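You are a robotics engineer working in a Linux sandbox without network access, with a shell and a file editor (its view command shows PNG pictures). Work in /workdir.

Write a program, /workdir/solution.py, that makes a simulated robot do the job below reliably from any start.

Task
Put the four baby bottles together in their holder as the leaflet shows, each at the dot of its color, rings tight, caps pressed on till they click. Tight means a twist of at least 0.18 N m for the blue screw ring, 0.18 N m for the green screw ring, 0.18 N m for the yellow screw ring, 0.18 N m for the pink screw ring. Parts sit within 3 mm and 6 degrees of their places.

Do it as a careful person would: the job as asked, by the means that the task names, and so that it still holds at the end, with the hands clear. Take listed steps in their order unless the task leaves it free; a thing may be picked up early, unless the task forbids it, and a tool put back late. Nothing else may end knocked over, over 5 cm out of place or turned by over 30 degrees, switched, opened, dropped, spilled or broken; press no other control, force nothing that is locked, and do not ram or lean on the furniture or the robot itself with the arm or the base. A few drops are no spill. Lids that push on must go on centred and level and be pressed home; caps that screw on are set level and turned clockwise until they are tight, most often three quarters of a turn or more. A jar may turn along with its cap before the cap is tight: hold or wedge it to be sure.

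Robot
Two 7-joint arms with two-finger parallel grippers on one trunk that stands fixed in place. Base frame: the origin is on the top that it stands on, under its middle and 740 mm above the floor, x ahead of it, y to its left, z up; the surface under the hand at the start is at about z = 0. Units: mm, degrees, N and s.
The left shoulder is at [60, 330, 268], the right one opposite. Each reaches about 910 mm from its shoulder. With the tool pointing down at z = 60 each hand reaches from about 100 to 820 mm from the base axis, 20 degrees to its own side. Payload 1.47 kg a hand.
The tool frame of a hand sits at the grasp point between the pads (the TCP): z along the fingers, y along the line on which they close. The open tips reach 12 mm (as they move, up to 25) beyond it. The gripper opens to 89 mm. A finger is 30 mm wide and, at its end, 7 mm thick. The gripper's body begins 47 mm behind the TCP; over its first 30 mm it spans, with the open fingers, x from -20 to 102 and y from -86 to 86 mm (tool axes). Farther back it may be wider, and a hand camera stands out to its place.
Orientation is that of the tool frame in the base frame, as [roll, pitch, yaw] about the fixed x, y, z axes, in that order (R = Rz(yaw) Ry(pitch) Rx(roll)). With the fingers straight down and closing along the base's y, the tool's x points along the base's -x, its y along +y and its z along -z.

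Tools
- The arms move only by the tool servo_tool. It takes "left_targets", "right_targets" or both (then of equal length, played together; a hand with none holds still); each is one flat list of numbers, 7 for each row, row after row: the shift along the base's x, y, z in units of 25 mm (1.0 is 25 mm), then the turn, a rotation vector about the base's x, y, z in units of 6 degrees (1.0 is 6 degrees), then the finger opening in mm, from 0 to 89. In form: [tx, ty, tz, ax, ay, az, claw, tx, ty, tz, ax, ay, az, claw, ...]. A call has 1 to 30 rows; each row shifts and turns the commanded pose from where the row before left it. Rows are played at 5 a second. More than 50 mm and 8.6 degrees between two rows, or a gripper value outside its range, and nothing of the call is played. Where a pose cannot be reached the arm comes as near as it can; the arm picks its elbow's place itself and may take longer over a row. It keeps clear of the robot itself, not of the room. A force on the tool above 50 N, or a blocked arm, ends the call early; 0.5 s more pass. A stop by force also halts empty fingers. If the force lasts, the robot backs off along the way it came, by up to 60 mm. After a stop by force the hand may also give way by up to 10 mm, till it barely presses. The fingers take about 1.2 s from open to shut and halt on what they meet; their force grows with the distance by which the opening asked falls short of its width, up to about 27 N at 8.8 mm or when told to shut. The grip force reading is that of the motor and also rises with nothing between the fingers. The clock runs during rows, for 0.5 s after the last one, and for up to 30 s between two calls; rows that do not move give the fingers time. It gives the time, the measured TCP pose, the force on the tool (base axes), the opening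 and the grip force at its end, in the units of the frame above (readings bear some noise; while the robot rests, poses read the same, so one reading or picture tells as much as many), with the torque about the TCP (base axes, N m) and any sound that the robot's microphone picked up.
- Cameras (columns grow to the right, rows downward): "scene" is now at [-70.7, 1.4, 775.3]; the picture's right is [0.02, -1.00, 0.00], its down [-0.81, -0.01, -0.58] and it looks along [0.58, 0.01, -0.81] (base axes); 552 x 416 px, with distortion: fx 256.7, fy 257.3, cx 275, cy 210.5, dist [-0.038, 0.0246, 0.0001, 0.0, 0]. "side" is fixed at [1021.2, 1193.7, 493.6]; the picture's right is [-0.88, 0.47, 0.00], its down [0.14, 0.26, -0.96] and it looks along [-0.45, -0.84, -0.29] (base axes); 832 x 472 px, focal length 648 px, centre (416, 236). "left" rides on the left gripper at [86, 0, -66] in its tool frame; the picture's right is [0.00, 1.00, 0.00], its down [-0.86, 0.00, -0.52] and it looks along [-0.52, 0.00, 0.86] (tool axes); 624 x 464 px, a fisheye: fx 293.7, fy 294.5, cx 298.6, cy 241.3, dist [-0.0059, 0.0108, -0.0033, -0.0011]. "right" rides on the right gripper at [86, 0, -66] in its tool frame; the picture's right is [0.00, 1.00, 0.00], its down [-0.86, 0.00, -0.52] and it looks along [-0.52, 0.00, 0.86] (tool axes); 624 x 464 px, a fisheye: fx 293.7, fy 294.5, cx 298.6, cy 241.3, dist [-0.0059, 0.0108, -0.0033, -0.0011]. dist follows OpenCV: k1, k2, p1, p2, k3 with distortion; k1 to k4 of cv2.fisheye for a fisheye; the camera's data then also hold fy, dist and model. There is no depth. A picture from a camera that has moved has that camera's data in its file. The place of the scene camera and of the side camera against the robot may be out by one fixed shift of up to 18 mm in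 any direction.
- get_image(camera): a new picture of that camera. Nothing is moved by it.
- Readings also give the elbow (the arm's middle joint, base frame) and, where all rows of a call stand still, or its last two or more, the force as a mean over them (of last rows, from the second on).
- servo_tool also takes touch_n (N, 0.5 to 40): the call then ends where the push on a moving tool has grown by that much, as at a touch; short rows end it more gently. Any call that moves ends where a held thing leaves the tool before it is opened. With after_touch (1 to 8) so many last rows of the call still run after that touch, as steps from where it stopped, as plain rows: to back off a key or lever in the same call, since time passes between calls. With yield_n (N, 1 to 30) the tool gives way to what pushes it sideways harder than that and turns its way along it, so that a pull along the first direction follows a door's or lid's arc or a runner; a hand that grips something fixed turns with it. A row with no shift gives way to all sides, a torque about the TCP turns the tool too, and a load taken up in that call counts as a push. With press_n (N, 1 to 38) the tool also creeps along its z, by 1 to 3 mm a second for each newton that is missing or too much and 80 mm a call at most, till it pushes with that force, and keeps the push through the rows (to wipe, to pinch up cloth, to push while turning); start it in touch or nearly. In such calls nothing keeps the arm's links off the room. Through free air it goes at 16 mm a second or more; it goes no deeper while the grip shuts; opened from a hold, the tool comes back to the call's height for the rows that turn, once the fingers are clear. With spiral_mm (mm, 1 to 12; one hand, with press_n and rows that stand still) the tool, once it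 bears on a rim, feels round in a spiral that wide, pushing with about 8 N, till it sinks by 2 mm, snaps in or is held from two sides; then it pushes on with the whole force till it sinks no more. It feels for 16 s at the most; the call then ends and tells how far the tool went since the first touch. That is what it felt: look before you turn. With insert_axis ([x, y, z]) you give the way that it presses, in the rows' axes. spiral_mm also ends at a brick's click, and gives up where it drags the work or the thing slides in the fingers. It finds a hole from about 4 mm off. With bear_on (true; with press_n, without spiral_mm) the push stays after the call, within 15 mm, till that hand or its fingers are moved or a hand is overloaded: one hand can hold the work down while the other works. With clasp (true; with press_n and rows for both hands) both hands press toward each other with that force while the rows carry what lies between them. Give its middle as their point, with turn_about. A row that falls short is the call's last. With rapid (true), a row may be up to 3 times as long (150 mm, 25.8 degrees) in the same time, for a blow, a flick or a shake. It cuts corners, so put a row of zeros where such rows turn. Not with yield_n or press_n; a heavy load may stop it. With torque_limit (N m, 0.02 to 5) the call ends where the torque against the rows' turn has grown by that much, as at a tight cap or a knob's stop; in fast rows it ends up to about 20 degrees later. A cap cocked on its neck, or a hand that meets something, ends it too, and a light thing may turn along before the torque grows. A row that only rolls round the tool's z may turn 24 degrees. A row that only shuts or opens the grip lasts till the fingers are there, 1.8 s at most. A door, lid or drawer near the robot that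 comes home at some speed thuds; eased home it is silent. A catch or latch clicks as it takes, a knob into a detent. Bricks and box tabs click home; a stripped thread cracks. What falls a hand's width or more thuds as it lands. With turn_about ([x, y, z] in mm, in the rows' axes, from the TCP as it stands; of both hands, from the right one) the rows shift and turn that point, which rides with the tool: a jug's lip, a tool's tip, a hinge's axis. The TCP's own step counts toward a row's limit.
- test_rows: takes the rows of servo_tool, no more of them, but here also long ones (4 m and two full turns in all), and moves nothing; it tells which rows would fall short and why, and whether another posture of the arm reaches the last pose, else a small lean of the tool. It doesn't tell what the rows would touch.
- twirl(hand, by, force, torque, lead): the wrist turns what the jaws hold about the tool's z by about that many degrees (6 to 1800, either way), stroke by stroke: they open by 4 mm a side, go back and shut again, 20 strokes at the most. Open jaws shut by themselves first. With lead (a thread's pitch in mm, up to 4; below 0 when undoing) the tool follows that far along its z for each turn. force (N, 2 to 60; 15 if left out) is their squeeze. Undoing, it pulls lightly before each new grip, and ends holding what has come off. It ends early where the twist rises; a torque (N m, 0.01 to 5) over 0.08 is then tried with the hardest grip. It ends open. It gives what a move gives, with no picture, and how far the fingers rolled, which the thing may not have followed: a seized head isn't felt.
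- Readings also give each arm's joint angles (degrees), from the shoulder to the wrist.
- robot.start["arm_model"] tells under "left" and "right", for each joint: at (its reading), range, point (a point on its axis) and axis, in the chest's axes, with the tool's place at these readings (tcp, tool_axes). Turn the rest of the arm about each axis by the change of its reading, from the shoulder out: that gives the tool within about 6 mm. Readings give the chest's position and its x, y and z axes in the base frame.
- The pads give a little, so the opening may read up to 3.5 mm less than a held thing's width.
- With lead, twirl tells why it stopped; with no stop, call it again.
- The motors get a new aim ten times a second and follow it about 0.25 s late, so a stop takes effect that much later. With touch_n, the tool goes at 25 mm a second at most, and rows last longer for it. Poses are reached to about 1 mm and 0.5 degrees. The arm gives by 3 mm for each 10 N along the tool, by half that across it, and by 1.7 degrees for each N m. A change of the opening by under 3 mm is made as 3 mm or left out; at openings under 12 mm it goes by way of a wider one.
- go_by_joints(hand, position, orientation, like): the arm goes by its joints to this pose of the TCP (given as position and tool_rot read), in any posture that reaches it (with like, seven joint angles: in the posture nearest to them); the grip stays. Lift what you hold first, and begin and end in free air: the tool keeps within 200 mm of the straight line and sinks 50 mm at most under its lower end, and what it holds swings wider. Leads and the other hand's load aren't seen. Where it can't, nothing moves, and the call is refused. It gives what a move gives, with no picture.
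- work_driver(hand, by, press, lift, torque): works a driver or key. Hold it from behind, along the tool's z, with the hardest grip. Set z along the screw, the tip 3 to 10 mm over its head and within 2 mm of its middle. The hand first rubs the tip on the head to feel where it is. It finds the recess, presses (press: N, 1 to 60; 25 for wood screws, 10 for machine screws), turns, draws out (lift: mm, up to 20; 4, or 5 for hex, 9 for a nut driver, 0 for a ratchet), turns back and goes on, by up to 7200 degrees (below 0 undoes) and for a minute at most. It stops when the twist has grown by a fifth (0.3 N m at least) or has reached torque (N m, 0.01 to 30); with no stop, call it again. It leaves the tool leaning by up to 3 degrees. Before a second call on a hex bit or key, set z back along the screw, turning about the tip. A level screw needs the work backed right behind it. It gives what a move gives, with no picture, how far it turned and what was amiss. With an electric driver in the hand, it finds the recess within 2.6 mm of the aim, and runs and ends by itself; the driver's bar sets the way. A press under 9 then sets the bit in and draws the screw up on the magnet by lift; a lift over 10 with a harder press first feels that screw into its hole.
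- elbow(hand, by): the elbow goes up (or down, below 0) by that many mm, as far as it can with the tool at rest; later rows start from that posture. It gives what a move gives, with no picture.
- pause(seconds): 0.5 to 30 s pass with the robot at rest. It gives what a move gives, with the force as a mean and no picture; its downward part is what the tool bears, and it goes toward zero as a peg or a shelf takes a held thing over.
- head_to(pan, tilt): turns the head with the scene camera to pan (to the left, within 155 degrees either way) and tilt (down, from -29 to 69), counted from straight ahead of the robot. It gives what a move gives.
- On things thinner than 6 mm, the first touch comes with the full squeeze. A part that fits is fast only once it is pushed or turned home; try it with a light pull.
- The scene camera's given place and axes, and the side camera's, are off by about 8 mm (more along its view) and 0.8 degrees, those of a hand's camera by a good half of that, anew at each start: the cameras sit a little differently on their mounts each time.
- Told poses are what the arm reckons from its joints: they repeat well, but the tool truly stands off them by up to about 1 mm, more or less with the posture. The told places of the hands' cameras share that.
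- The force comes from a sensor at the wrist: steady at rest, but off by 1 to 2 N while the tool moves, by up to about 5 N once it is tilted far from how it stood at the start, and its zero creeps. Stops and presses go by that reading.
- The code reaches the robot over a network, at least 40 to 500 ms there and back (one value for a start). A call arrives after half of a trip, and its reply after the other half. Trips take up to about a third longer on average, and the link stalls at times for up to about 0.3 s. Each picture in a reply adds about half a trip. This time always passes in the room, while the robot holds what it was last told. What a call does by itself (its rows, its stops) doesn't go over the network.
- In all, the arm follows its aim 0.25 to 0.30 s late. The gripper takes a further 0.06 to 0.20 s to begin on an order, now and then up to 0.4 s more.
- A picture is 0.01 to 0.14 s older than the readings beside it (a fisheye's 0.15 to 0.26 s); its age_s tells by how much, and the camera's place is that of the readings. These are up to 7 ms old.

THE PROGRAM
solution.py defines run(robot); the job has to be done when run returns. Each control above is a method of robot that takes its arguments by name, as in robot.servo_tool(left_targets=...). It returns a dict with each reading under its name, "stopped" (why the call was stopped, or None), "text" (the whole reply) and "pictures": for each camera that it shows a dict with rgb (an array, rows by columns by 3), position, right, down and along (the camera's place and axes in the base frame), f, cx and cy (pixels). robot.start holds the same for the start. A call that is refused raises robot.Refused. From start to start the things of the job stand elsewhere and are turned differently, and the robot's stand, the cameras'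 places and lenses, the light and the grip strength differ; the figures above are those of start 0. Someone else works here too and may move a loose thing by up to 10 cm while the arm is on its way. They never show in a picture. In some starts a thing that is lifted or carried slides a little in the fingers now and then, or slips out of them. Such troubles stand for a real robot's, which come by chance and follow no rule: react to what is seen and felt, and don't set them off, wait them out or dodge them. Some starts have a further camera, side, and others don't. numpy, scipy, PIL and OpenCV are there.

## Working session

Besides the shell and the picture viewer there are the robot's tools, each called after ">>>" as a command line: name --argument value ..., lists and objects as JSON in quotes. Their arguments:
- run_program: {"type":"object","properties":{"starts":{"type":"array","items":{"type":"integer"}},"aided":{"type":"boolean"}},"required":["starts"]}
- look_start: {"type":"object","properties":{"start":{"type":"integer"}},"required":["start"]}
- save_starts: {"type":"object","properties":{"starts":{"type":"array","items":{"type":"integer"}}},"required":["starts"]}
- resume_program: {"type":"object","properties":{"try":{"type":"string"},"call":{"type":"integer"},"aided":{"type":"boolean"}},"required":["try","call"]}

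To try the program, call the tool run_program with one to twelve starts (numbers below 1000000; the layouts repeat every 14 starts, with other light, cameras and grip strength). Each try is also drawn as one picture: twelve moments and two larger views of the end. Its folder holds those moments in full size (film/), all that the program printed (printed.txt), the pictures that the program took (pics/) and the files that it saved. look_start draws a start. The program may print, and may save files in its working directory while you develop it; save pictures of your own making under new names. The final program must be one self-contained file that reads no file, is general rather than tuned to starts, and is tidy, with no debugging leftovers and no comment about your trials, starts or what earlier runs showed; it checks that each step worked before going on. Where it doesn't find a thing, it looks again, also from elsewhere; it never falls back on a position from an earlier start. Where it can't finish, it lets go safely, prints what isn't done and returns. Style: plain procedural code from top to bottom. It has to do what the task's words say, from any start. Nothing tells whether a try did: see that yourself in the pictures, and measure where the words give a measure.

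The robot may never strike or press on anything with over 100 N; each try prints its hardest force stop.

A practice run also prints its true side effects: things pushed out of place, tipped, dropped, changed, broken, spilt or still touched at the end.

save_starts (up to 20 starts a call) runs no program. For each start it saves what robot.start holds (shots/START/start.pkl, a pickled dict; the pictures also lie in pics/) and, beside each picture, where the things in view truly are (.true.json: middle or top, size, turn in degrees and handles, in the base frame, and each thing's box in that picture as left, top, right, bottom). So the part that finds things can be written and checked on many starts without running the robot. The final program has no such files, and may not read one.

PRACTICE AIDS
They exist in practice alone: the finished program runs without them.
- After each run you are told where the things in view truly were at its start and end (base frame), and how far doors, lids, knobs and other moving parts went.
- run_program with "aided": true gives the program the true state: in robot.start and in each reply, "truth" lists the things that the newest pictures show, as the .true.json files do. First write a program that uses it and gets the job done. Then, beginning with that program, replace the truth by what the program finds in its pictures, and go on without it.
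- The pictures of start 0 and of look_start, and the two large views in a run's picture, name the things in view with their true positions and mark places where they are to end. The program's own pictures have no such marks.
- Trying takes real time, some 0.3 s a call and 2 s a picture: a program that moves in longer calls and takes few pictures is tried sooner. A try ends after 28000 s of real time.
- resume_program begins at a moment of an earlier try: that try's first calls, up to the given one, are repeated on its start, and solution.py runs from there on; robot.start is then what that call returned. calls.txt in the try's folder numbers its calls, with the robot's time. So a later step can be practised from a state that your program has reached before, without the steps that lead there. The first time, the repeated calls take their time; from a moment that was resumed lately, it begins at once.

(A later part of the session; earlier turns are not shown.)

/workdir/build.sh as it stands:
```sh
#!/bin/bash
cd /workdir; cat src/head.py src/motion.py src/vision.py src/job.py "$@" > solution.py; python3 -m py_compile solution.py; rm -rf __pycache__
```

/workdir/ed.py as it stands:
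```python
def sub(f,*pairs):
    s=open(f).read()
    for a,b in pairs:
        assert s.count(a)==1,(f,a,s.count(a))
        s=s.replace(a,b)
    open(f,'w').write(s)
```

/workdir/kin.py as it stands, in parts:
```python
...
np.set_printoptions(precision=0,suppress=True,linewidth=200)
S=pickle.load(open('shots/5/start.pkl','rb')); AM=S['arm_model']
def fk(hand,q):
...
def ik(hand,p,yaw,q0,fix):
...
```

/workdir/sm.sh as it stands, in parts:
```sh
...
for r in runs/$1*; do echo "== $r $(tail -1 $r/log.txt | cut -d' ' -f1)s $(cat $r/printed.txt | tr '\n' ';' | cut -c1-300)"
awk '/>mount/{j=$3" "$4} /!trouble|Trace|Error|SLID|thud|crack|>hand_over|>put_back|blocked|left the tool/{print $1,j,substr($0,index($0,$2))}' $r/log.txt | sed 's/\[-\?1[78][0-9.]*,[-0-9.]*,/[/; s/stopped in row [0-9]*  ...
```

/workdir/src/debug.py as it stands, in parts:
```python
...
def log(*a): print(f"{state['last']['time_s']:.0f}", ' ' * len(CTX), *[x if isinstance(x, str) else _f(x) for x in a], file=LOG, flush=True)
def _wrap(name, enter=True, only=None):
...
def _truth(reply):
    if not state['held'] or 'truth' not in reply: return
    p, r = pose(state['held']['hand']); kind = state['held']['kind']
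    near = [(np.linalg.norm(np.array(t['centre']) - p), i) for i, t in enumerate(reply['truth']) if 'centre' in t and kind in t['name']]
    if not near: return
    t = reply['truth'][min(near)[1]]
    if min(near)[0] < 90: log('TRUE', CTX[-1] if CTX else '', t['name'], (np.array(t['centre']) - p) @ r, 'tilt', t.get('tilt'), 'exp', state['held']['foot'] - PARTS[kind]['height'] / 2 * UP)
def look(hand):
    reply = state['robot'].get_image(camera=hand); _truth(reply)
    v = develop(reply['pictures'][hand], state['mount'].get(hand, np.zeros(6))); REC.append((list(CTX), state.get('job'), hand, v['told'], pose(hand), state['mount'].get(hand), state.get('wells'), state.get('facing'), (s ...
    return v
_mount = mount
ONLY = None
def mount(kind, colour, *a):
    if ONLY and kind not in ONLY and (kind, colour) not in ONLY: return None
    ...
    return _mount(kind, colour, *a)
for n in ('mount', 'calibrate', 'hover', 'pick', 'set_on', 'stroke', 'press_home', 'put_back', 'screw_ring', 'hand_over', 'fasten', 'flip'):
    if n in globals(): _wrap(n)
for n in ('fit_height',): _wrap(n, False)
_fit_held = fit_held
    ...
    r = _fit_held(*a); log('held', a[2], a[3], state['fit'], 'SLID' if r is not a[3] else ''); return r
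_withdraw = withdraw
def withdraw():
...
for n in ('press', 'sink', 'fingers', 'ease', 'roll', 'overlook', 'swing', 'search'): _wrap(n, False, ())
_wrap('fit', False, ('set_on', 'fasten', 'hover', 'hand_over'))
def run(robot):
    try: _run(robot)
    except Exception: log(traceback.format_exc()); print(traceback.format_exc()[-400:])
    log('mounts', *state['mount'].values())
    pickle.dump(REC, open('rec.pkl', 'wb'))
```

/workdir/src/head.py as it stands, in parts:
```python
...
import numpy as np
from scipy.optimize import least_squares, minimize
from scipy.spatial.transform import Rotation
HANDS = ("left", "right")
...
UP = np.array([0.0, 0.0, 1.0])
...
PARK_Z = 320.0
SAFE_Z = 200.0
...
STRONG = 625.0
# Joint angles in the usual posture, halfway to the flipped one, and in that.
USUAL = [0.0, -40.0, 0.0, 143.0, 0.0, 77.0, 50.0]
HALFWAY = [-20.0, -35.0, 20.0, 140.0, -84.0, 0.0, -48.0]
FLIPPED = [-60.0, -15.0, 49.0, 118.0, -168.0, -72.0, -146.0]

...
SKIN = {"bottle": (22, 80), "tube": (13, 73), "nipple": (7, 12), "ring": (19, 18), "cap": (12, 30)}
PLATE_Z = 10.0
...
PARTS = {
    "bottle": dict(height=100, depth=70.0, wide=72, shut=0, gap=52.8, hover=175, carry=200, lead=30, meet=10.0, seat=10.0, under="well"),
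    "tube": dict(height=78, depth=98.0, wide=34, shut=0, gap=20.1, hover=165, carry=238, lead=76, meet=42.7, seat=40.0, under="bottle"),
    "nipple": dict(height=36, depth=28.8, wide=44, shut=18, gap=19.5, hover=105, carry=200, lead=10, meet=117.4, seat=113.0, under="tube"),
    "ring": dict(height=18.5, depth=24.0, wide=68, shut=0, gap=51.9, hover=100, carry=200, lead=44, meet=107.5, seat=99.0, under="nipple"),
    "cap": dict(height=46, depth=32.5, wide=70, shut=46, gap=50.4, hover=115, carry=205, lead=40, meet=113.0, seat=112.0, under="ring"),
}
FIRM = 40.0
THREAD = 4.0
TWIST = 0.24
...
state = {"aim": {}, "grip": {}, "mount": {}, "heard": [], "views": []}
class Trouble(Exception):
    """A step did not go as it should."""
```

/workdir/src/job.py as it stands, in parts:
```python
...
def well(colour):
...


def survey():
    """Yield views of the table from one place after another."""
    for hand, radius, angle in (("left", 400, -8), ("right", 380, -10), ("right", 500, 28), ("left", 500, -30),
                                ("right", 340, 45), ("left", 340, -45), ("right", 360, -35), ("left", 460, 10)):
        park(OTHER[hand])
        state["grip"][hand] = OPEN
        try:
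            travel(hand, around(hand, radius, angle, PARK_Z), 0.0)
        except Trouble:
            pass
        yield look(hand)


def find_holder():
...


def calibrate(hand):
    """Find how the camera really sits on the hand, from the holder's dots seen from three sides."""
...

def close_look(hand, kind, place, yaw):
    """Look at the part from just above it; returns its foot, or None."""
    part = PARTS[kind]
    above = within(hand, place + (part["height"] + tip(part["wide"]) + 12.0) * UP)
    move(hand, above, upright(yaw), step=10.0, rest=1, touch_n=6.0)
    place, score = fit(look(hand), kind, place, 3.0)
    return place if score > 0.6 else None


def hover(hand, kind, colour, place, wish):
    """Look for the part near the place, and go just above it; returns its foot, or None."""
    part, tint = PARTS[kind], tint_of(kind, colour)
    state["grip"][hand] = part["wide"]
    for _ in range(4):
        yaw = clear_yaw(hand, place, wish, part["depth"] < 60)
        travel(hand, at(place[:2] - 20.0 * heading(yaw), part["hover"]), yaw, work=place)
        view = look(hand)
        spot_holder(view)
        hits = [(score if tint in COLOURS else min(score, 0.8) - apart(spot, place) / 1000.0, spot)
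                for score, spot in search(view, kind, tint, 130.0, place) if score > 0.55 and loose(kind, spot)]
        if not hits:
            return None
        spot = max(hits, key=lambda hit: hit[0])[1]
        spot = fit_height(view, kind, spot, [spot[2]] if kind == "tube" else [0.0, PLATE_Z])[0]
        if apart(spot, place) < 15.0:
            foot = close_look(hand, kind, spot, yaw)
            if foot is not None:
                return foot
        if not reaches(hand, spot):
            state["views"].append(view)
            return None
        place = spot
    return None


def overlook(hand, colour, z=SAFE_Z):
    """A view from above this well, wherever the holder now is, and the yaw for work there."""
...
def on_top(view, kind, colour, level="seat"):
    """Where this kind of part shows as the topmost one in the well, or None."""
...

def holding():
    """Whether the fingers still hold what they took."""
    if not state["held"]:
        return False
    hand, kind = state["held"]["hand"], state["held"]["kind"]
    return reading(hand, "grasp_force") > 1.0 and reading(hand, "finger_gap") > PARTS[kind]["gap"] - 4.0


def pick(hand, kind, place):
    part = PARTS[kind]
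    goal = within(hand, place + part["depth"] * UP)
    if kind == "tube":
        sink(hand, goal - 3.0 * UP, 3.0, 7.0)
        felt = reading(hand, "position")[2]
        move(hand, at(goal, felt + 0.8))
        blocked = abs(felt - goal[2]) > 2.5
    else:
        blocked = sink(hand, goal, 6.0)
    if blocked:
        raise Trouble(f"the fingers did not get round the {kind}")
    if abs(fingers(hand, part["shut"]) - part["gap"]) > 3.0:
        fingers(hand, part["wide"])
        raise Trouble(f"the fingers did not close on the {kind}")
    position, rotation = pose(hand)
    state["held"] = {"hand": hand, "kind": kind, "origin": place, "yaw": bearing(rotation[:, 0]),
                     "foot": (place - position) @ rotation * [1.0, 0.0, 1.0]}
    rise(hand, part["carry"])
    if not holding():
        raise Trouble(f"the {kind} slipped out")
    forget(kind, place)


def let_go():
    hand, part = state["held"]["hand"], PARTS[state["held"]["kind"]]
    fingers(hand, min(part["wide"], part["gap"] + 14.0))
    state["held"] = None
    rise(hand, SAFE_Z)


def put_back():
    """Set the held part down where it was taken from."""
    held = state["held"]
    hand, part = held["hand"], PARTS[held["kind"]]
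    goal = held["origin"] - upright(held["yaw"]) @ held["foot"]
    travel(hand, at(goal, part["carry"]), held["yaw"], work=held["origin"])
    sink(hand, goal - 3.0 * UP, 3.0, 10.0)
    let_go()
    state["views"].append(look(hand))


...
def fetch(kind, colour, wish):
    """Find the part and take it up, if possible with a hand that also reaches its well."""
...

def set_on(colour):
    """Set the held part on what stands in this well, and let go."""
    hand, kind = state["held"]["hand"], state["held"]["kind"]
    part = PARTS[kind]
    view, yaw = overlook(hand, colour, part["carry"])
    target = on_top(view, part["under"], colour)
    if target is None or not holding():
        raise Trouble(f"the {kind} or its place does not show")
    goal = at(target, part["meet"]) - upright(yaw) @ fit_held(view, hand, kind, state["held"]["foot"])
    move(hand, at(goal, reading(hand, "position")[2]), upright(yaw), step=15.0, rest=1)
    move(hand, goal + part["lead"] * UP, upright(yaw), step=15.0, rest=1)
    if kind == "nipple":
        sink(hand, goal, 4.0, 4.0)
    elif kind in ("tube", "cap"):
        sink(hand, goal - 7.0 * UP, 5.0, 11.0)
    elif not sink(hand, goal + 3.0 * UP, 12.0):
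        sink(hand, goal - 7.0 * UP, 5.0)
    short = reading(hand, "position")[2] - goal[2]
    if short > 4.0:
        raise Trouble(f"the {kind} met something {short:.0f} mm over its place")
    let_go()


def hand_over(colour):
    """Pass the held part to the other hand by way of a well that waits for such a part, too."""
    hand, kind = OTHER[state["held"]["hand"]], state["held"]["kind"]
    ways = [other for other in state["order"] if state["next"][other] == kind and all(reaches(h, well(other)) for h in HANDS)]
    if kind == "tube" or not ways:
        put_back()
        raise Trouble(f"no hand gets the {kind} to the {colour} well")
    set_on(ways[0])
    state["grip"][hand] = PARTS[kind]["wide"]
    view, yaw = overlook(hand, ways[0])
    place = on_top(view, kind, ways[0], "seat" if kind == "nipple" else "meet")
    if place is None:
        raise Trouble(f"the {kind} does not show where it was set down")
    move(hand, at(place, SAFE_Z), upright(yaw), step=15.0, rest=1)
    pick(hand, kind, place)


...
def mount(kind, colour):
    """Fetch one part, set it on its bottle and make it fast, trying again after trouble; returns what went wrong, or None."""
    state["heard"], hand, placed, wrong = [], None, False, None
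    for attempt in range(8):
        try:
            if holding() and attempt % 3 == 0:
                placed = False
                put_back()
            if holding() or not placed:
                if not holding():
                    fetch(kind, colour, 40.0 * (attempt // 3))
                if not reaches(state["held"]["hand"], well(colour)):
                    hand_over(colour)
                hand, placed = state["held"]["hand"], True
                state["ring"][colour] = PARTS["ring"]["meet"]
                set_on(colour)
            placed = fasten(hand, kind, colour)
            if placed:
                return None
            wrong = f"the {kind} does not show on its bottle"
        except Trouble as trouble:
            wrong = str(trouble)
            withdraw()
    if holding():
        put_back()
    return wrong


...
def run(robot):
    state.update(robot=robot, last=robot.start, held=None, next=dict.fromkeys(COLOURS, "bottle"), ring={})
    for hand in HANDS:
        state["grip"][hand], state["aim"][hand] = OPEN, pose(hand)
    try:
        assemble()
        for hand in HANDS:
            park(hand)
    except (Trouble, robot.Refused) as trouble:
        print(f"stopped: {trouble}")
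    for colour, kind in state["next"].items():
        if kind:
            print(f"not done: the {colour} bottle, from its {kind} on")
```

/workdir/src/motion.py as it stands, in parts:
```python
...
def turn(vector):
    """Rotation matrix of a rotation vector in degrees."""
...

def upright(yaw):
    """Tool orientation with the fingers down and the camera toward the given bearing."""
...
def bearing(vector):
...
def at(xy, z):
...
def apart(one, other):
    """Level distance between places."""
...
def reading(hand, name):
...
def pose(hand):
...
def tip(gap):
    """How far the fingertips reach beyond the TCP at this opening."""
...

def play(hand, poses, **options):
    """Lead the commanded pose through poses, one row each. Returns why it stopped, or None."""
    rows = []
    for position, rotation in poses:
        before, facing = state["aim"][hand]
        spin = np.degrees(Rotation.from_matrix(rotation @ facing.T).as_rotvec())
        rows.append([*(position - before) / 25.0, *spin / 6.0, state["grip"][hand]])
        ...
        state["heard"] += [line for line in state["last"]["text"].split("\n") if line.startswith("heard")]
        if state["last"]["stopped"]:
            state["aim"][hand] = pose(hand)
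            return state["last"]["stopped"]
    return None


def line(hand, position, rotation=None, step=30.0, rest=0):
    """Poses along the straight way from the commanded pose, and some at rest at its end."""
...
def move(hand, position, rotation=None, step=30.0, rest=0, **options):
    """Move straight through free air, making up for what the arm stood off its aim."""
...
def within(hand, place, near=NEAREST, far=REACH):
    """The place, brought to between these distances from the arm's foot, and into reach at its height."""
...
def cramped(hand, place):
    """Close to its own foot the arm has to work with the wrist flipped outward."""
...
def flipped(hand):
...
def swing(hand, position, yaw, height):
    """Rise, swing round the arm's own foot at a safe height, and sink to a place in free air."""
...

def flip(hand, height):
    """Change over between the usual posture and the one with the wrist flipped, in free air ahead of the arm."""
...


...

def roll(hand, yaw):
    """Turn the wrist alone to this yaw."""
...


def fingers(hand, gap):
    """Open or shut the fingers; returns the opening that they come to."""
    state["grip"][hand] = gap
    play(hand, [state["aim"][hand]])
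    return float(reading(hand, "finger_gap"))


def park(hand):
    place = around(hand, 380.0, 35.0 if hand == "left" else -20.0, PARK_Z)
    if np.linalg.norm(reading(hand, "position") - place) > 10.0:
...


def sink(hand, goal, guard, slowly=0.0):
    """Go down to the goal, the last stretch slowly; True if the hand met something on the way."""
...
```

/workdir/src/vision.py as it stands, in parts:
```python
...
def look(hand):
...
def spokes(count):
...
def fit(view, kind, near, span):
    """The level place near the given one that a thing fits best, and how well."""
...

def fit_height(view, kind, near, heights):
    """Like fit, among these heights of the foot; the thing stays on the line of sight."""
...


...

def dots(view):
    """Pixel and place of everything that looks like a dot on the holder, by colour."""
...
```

View /workdir/v/a.png

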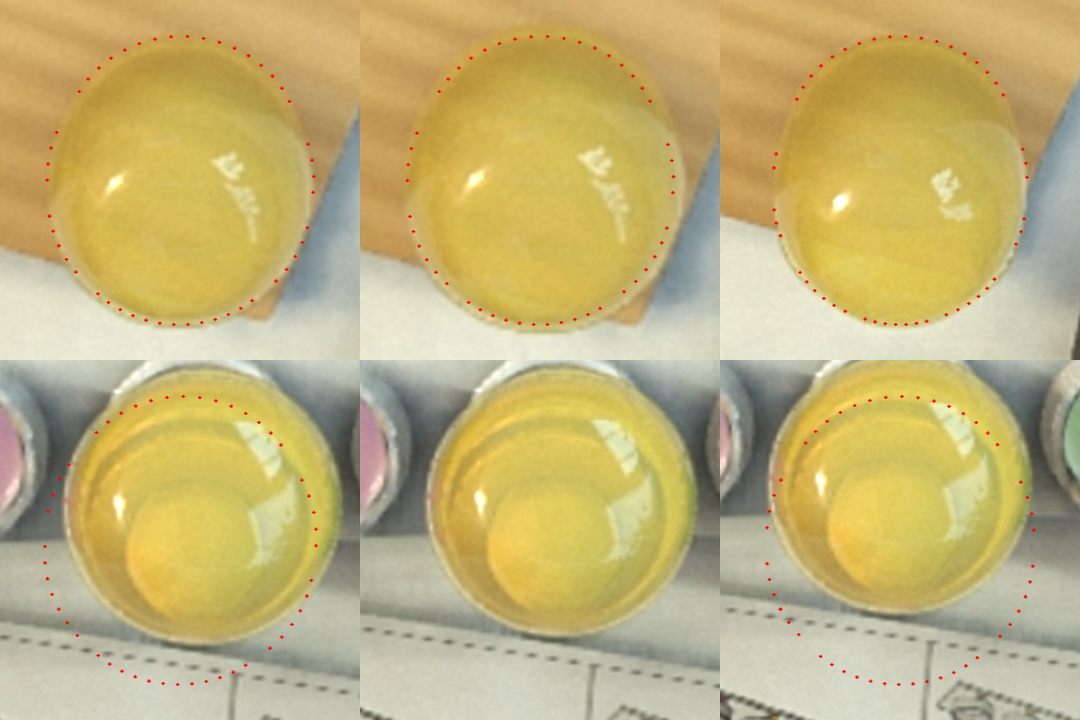

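```bash
cd /workdir; f() { awk -v a=$2 -v b=$3 '$1>=a && $1<=b' runs/030_start$1/log.txt | grep -v "\.roll" | sed 's/stopped in row//; s/the commanded pose.*//' | cut -c1-170; echo; }; f 147 476 499; f 102 1048 1072; grep -h "\.fingers.* g \(1[6-9]\|2[0-9]\)\.[0-9]* [0-9]\." runs/030*/log.txt | awk '{for(i=1;i<=NF;i++) if($i=="g") printf "%s/%s ",$(i+1),$(i+2)}'
```

```text
476    look 54 left [546.0,394.0,81.5]
476    <fit ({..} nipple [545.0,394.1,10.0] 3.00) ([544.6,394.5,10.0] 1.40)
476   <hover [544.6,394.5,10.0]
476   >pick (left nipple [544.6,394.5,10.0])
480     .sink [543.9,394.0,39.3] [179.8,0.2,-0.2] F [-0.1,-0.2,0.1] Mz 0.01 g 44.40 0.10  
482     .fingers [543.9,394.0,39.6] [179.8,0.2,-0.2] F [0.3,-0.2,0.4] Mz 0.00 g 22.90 1.90  
484     .fingers [543.9,394.0,39.6] [179.8,0.2,-0.2] F [0.2,-0.1,0.0] Mz 0.01 g 43.70 0.00  
484    !pick the fingers did not close on the nipple
484   !trouble the fingers did not close on the nipple
486   >hover (left nipple green [545.8,394.3,10.0] 0.00)
489    look 55 left [525.4,394.4,104.4]
489    <fit_height ({..} nipple [545.0,394.3,10.0] (0.00 10.00)) ([545.0,394.3,10.0] 1.34)
492    look 56 left [545.6,393.7,81.8]
492    <fit ({..} nipple [545.0,394.3,10.0] 3.00) ([544.4,394.7,10.0] 1.34)
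492   <hover [544.4,394.7,10.0]
492   >pick (left nipple [544.4,394.7,10.0])
495     .sink [544.6,394.9,38.2] [179.9,-0.4,-0.1] F [0.0,0.0,0.1] Mz 0.00 g 43.70 0.00  
497     .fingers [544.6,394.9,38.5] [179.9,-0.4,-0.1] F [0.0,0.1,0.7] Mz 0.01 g 19.60 3.70  

1051     look 85 left [399.9,-173.1,205.0]
1051    <fit ({..} ring [426.6,-173.4,99.0] 3.00) ([427.2,-173.6,99.0] 1.13)
1051    <fit ({..} nipple [426.6,-173.4,113.0] 3.00) ([426.2,-173.6,113.0] 0.82)
1051    held cap [0.4,-0.0,32.6] ([2.5,0.4,31.8] 2.86 1.10 1.11) 
1056     TRUE sink blue bottle cap [-0.5,83.1,15.5] tilt 0 exp [0.4,-0.0,9.6]
1056     .sink [427.6,-173.9,150.4] [179.9,-0.3,-0.1] F [-0.8,0.1,1.4] Mz -0.01 g 52.80 14.50  
1058     TRUE sink blue bottle cap [-0.3,83.1,15.1] tilt 0 exp [0.4,-0.0,9.6]
1058     .sink [427.3,-173.9,150.0] [179.9,-0.4,-0.1] F [-0.8,0.2,1.6] Mz -0.01 g 52.80 14.50  4 (left hand): the force on the tool changed by as much as was asked 
1058    !set_on the cap met something 4 mm over its place
1058   !trouble the cap met something 4 mm over its place
1059   >set_on (green)
1060     look 86 left [396.5,-173.6,204.2]
1060    <fit ({..} ring [426.9,-173.2,99.0] 3.00) ([427.5,-173.2,99.0] 1.13)
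1060    <fit ({..} nipple [426.9,-173.2,113.0] 3.00) ([426.5,-173.6,113.0] 0.84)
1060    held cap [0.4,-0.0,32.6] ([3.3,0.8,31.0] 3.76 1.35 1.05) 
1066     TRUE sink blue bottle cap [0.3,83.3,15.3] tilt 0 exp [0.4,-0.0,9.6]
1066     .sink [426.6,-173.7,150.3] [180.0,0.0,0.1] F [-0.4,-0.2,1.3] Mz -0.01 g 52.80 13.70  
1068     TRUE sink blue bottle cap [0.1,83.6,10.7] tilt 0 exp [0.4,-0.0,9.6]
1068     .sink [426.8,-173.4,145.7] [180.0,0.0,0.1] F [-1.0,0.3,2.1] Mz -0.01 g 52.80 14.30  7 (left hand): the force on the tool changed by as much as was asked 
1069     TRUE fingers blue bottle cap [0.1,83.6,10.6] tilt 0 exp [0.4,-0.0,9.6]
1069     .fingers [426.8,-173.4,145.6] [180.0,0.0,0.1] F [-0.4,-0.1,1.4] Mz -0.01 g 64.10 0.00  
1070   >fasten (left cap green)
1072     look 87 left [397.9,-173.5,200.9]
1072    <fit ({..} cap [426.8,-173.2,113.0] 3.00) ([427.6,-173.8,113.0] 1.28)
1072    <fit ({..} ring [426.8,-173.2,99.0] 3.00) ([427.6,-173.2,99.0] 0.32)
1072    >press_home (left cap [427.6,-173.8,113.0] 0.14)

20.00/2.90 19.70/3.20 20.00/3.50 19.70/3.20 19.60/3.20 19.10/3.70 19.10/3.40 18.50/5.40 19.60/3.50 20.00/3.80 18.90/4.60 22.90/1.90 19.60/3.70 20.00/4.70 20.00/4.20 19.60/4.50 20.30/3.90 20.00/4.40 18.00/4.70 19.20/3.50 19.20/3.60 19.60/3.10 20.00/4.40 19.60/5.20 20.00/4.40 19.60/4.70 19.70/4.30 20.00/3.60 20.50/0.10 20.00/3.30 19.40/4.00 19.80/3.00 19.80/3.50 19.80/3.60 19.50/3.50 19.50/2.20 17.20/1.90 18.00/5.10 
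```

```bash
cd /workdir && cp -r src /tmp/src_030 && cat > /tmp/e.py <<'E'
from ed import sub
def cut(f,a,b,new):
    s=open(f).read(); i=s.index(a); j=s.index(b,i); open(f,'w').write(s[:i]+new+s[j:])
sub('src/head.py',('''# Joint angles in the usual posture, halfway to the flipped one, and in that.
''','''# Joint angles in the usual posture and with the wrist flipped, the tool being at one and the same place.
'''),('HALFWAY = [-20.0, -35.0, 20.0, 140.0, -84.0, 0.0, -48.0]\n',''),('least_squares, minimize','least_squares'))
cut('src/motion.py','def flip(hand','def roll(','''def tool_at(hand, joints):
    """The tool's pose at these joint angles."""
    model = state["model"][hand]
    position, rotation = np.array(model["tcp"]), np.array(model["tool_axes"]).T
    for zero, point, axis, angle in reversed(list(zip(model["at"], model["point"], model["axis"], joints))):
        spin = turn((angle - zero) * np.array(axis))
        position, rotation = point + spin @ (position - point), spin @ rotation
    return position + state["last"]["chest position"], rotation


def change_posture(hand, goal, height):
    """Take the arm to these joint angles in short steps, in the free air ahead of it."""
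    position, rotation = tool_at(hand, goal)
    swing(hand, position, bearing(rotation[:, 0]), height)
    start = reading(hand, "joint angles")
    for joints in np.linspace(start, goal, int(np.abs(goal - start).max() / 30.0) + 2)[1:]:
        position, rotation = tool_at(hand, joints)
        state["last"] = state["robot"].go_by_joints(hand=hand, position=position.tolist(), like=joints.tolist(),
                                                    orientation=Rotation.from_matrix(rotation).as_euler("xyz", degrees=True).tolist())
    state["aim"][hand] = pose(hand)


def travel(hand, position, yaw, height=SAFE_Z, work=None):
    """Bring the hand to a position, in the posture for the place where it is to work."""
    flip = cramped(hand, position if work is None else work)
    twisted = not flip and not state["held"] and abs(reading(hand, "joint angles")[2]) > 55.0
    if twisted or flipped(hand) != flip:
        change_posture(hand, FLIPPED if flip else USUAL, height)
    swing(hand, within(hand, position), yaw, height)


''')
sub('src/motion.py',('35.0 if hand == "left" else -20.0','SIDE[hand] * 20.0'),
('''    play(hand, [state["aim"][hand]])
''','''    play(hand, [state["aim"][hand]] * 2)
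'''),
('''        if state["last"]["stopped"]:
            state["aim"][hand] = pose(hand)
''','''        if state["held"] and not holding():
            raise Trouble(f"the {state['held']['kind']} slipped out")
        if state["last"]["stopped"]:
            state["aim"][hand] = pose(hand)
'''),
('''def play(hand''','''def holding():
    """Whether the fingers still hold what they took."""
    if not state["held"]:
        return False
    hand = state["held"]["hand"]
    return reading(hand, "grasp_force") > 1.0 and reading(hand, "finger_gap") > state["held"]["gap"] - 4.0


def play(hand'''))
sub('src/head.py',('USUAL = [0.0, -40.0, 0.0, 143.0, 0.0, 77.0, 50.0]','USUAL = np.array([0.0, -40.0, 0.0, 143.0, 0.0, 77.0, 50.0])'),
('FLIPPED = [-60.0, -15.0, 49.0, 118.0, -168.0, -72.0, -146.0]','FLIPPED = np.array([-60.0, -15.0, 49.0, 118.0, -168.0, -72.0, -146.0])'))
cut('src/vision.py','def fit_height','def dots','''def fit_heights(view, kind, near):
    """Like fit, once for a foot on a board and once for one on the table; the thing stays on the line of sight."""
    middle = near + SKIN[kind][1] * UP - view["eye"]
    return [fit(view, kind, near - middle * drop / middle[2], 3.0) for drop in ((0.0,) if kind == "tube" else (0.0, PLATE_Z))]


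''')
cut('src/job.py','def holding','def pick','')
cut('src/job.py','def close_look','def hover','''def close_look(hand, kind, guesses, yaw):
    """Look at the part from just above it; returns the guess of its foot that both views bear out best, or None."""
    part = PARTS[kind]
    above = within(hand, guesses[0][0] + (part["height"] + tip(part["wide"]) + 12.0) * UP)
    move(hand, above, upright(yaw), step=10.0, rest=1, touch_n=6.0)
    view = look(hand)
    fits = [(*fit(view, kind, guess, 3.0), guess, before) for guess, before in guesses]
    place, score, *_ = max(fits, key=lambda item: item[1] + item[3] - apart(item[0], item[2]) / 10.0 + item[0][2] / 100.0)
    return place if score > 0.6 else None


''')
sub('src/job.py',('''        spot = fit_height(view, kind, spot, [spot[2]] if kind == "tube" else [0.0, PLATE_Z])[0]
''',''),('close_look(hand, kind, spot, yaw)','close_look(hand, kind, fit_heights(view, kind, spot), yaw)'),
('("left", 340, -45), ("right", 360, -35), ("left", 460, 10)','("left", 340, -45), ("right", 520, 0), ("left", 460, 10)'),
('''"origin": place, "yaw": bearing(rotation[:, 0]),
''','''"origin": place, "yaw": bearing(rotation[:, 0]), "gap": part["gap"],
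'''),
('''    if not holding():
        raise Trouble(f"the {kind} slipped out")
''',''),
('''    fingers(hand, min(part["wide"], part["gap"] + 14.0))
    state["held"] = None
''','''    state["held"] = None
    fingers(hand, min(part["wide"], part["gap"] + 14.0))
'''),
('    sink(hand, goal - 3.0 * UP, 3.0, 10.0)\n','    sink(hand, goal - 8.0 * UP, 3.0, 18.0)\n'),
('held=None, next','model=robot.start["arm_model"], held=None, next'),
('attempt % 3 == 0','attempt % 2 == 0'),('(attempt // 3)','(attempt // 2)'))
cut('src/job.py','def set_on','def hand_over','''def lower(hand, kind, goal):
    """Lower the held part till it bears; where it stops early, feel a little to each side. Returns how far it stays short."""
    if kind in ("bottle", "ring"):
        sink(hand, goal + 3.0 * UP, 12.0)
    for aside in (*spokes(1) * 0.0, *spokes(4) * 2.0, *spokes(1) * 0.0):
        position = reading(hand, "position")
        if aside.any() or apart(position, goal) > 1.5:
            play(hand, line(hand, position + 3.0 * UP) + [(at(goal + aside, position[2] + 3.0), state["aim"][hand][1])])
        sink(hand, goal + aside - (0.0 if kind == "nipple" else 10.0) * UP, 4.0 if kind == "nipple" else 5.0, True)
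        short = reading(hand, "position")[2] - goal[2]
        if short < 3.0:
            break
    return short


def set_on(colour):
    """Set the held part on what stands in this well, and let go."""
    hand, kind = state["held"]["hand"], state["held"]["kind"]
    part = PARTS[kind]
    view, yaw = overlook(hand, colour, part["carry"])
    target = on_top(view, part["under"], colour)
    if target is None:
        raise Trouble(f"the place for the {kind} does not show")
    goal = at(target, part["meet"]) - upright(yaw) @ state["held"]["foot"]
    move(hand, at(goal, reading(hand, "position")[2]), upright(yaw), step=15.0, rest=1)
    move(hand, goal + part["lead"] * UP, upright(yaw), step=15.0, rest=1)
    short = lower(hand, kind, goal)
    if short > SLIDE:
        raise Trouble(f"the {kind} met something {short:.0f} mm over its place")
    let_go()


''')
E
./py /tmp/e.py; grep -n "def sink" -A8 src/motion.py
```

```text
199:def sink(hand, goal, guard, slowly=0.0):
200-    """Go down to the goal, the last stretch slowly; True if the hand met something on the way."""
201-    rotation = state["aim"][hand][1]
202-    if slowly and move(hand, goal + slowly * UP, rotation, step=5.0, touch_n=guard):
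203-        return True
204-    return bool(move(hand, goal, rotation, step=1.5 if slowly else 5.0, rest=1, touch_n=guard))
205-
206-
207-def rise(hand, z):
```

```bash
cd /workdir && cat >> ed.py <<'E'
def cut(f,a,b,new):
    s=open(f).read(); i=s.index(a); j=s.index(b,i) if b else len(s); open(f,'w').write(s[:i]+new+s[j:])
E
cat > /tmp/e.py <<'E'
from ed import *
cut('src/motion.py','def sink','def rise','''def sink(hand, goal, guard, slowly=0.0):
    """Go down to the goal, the last stretch slowly; True if the hand met something on the way."""
    rotation = state["aim"][hand][1]
    if 0.0 < slowly < reading(hand, "position")[2] - goal[2] and move(hand, goal + slowly * UP, rotation, step=5.0, touch_n=guard):
        return True
    return bool(move(hand, goal, rotation, step=1.5 if slowly else 5.0, rest=1, touch_n=guard))


''')
cut('src/job.py','def lower','def set_on','''def lower(hand, kind, goal):
    """Lower the held part till it bears, feeling to each side if it stops early; returns how far it stays short."""
    bottom = goal - (0.0 if kind == "nipple" else SLIDE) * UP
    if not sink(hand, goal + 4.0 * UP, 12.0 if kind in ("bottle", "ring") else 4.0):
        sink(hand, bottom, 5.0, 0.0 if kind in ("bottle", "ring") else 30.0)
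    for aside in (*2.0 * spokes(4), np.zeros(3)):
        z = reading(hand, "position")[2]
        if z < goal[2] + 3.0 or kind in ("bottle", "nipple"):
            break
        move(hand, at(goal + aside, z + 3.0), state["aim"][hand][1], rest=1)
        sink(hand, bottom + aside, 5.0, 30.0)
    return reading(hand, "position")[2] - goal[2]


''')
sub('src/head.py',('FIRM = 40.0\n','SLIDE = 9.0\nFIRM = 40.0\n'))
cut('src/debug.py',"for n in ('fit_height',)","_withdraw = withdraw","""for n in ('fit_heights',): _wrap(n, False)
""")
sub('src/debug.py',("'fasten', 'flip')","'fasten', 'change_posture', 'lower')"),("('set_on', 'fasten', 'hover', 'hand_over')","('set_on', 'fasten', 'hover', 'hand_over')"),
("log('look', len(REC) - 1, hand, pose(hand)[0])","log('look', len(REC) - 1, hand, pose(hand)[0], 'q', reading(hand, 'joint angles').round())"),
("def run(robot):\n","def run(robot):\n    if 'arm_model' not in robot.start: robot.start['arm_model'] = ARM\n"),
("ONLY = None\n","ONLY = None\nARM = "+repr(__import__('pickle').load(open('shots/5/start.pkl','rb'))['arm_model'])+"\n"),
("'exp', state['held']['foot'] - PARTS[kind]['height'] / 2 * UP)","""'exp', state['held']['foot'] - PARTS[kind]['height'] / 2 * UP)
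    b = [u for u in reply['truth'] if u['name'] == state['job'][1] + ' baby bottle']
    if min(near)[0] < 75 and b and kind != 'bottle' and 'lower' in CTX and np.linalg.norm(np.subtract(t['centre'], b[0]['centre'])[:2]) < 20: log('OFF', kind, np.subtract(t['centre'], b[0]['centre']) @ r)"""))
E
./py /tmp/e.py && ./build.sh src/debug.py && python3 -c "
import pickle;s=pickle.load(open('shots/5/start.pkl','rb'));print([k for k in s if 'chest' in k],s['chest position'])"
cat > /tmp/k2.py <<'E'
from kin import *
U=np.array([0.0, -40, 0, 143, 0, 77, 50])
for q3 in (-60,-90,-120,-170,60,90,170):
    q,e=ik('right',fk('right',U)[0],-50,np.array([-q3*.9,-50,q3,140,q3/2,85,50.]),(2,q3))
    P=np.array([fk('right',q+(U-q)*t)[0] for t in np.linspace(0,1,11)]); print(q,round(e,1),P.min(0),P.max(0))
E
./py /tmp/k2.py
```

```text
['chest position', 'chest axes'] [0.2, -0.0, 268.1]
[ 83. -76. -45. 137. -45. 106. 103.] 14.6 [ 304. -342.  276.] [ 341. -325.  328.]
[ 83. -74. -47. 136. -45. 106. 102.] 43.1 [ 307. -342.  274.] [ 345. -326.  328.]
[ 83. -73. -48. 135. -44. 105. 101.] 71.6 [ 310. -343.  271.] [ 348. -326.  328.]
[ 167.   41. -170.  143.    7.   77.   43.] 0.0 [ 280. -361.   97.] [ 339. -294.  278.]
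[-83. -76.  45. 137.  45. 106.  -3.] 14.6 [ 304. -335.  276.] [ 341. -318.  328.]
[-83. -74.  47. 136.  45. 106.  -2.] 43.1 [ 307. -334.  274.] [ 345. -318.  328.]
[-167.   41.  170.  143.   -7.   77.   57.] 0.0 [ 280. -366.   97.] [ 339. -299.  278.]
```

```bash
cd /workdir && cat > /tmp/e.py <<'E'
from ed import *
sub('src/motion.py',('''    """Take the arm to these joint angles in short steps, in the free air ahead of it."""''','''    """Take the arm to these joint angles in the free air ahead of it; with a part in hand that needs short steps."""'''),
('''    start = reading(hand, "joint angles")
    for joints in np.linspace(start, goal, int(np.abs(goal - start).max() / 30.0) + 2)[1:]:
''','''    for joints in np.linspace(reading(hand, "joint angles"), goal, 8 if state["held"] else 2)[1:]:
'''))
E
./py /tmp/e.py; cat > /tmp/drop.py <<'E'

_assemble = assemble
def assemble():
    find_holder()
    if state['wells'][:, 0].mean() < 260: return _assemble()
    for hand in HANDS[::-1]: calibrate(hand)
    rng = np.random.default_rng(int(abs(reading('left', 'joint angles').sum()) * 1000))
    for kind in PARTS:
        for number in (3, 0, 2, 1):
            colour = state['order'][number]
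            if (kind == 'bottle' and number in (3, 0)) or (kind == 'tube' and number == 3):
                mount(kind, colour); continue
            try:
                state['job'] = kind, colour
                fetch(kind, colour, 0.0); hand = state['held']['hand']
                p = reading(hand, 'position'); goal = at(well(colour), p[2]); poses = line(hand, goal, step=40.0)
                k = int(rng.integers(0, len(poses))); rows = []
                for i, (q, r) in enumerate(poses[:k + 3]):
                    rows += [*((q - p) / 25.0), 0, 0, 0, PARTS[kind]['shut'] if i < k else PARTS[kind]['wide']]; p = q
                state['held'] = None; state['grip'][hand] = PARTS[kind]['wide']
                state['last'] = state['robot'].servo_tool(**{hand + '_targets': [float(x) for x in rows]})
                if state['last']['stopped']: fingers(hand, PARTS[kind]['wide'])
                state['last'] = state['robot'].pause(seconds=3.0)
                log('DROP', kind, colour, poses[k][0]); CTX.append('drop')
                travel(hand, within(hand, at(poses[k][0] - [20, 0, 0], PARK_Z), 260., 620.), 0.0); look(hand); CTX.pop()
            except Trouble: withdraw()
    CTX.append('end')
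    for v in survey(): pass
E
./build.sh src/debug.py /tmp/drop.py
```

```text
(no output)
```

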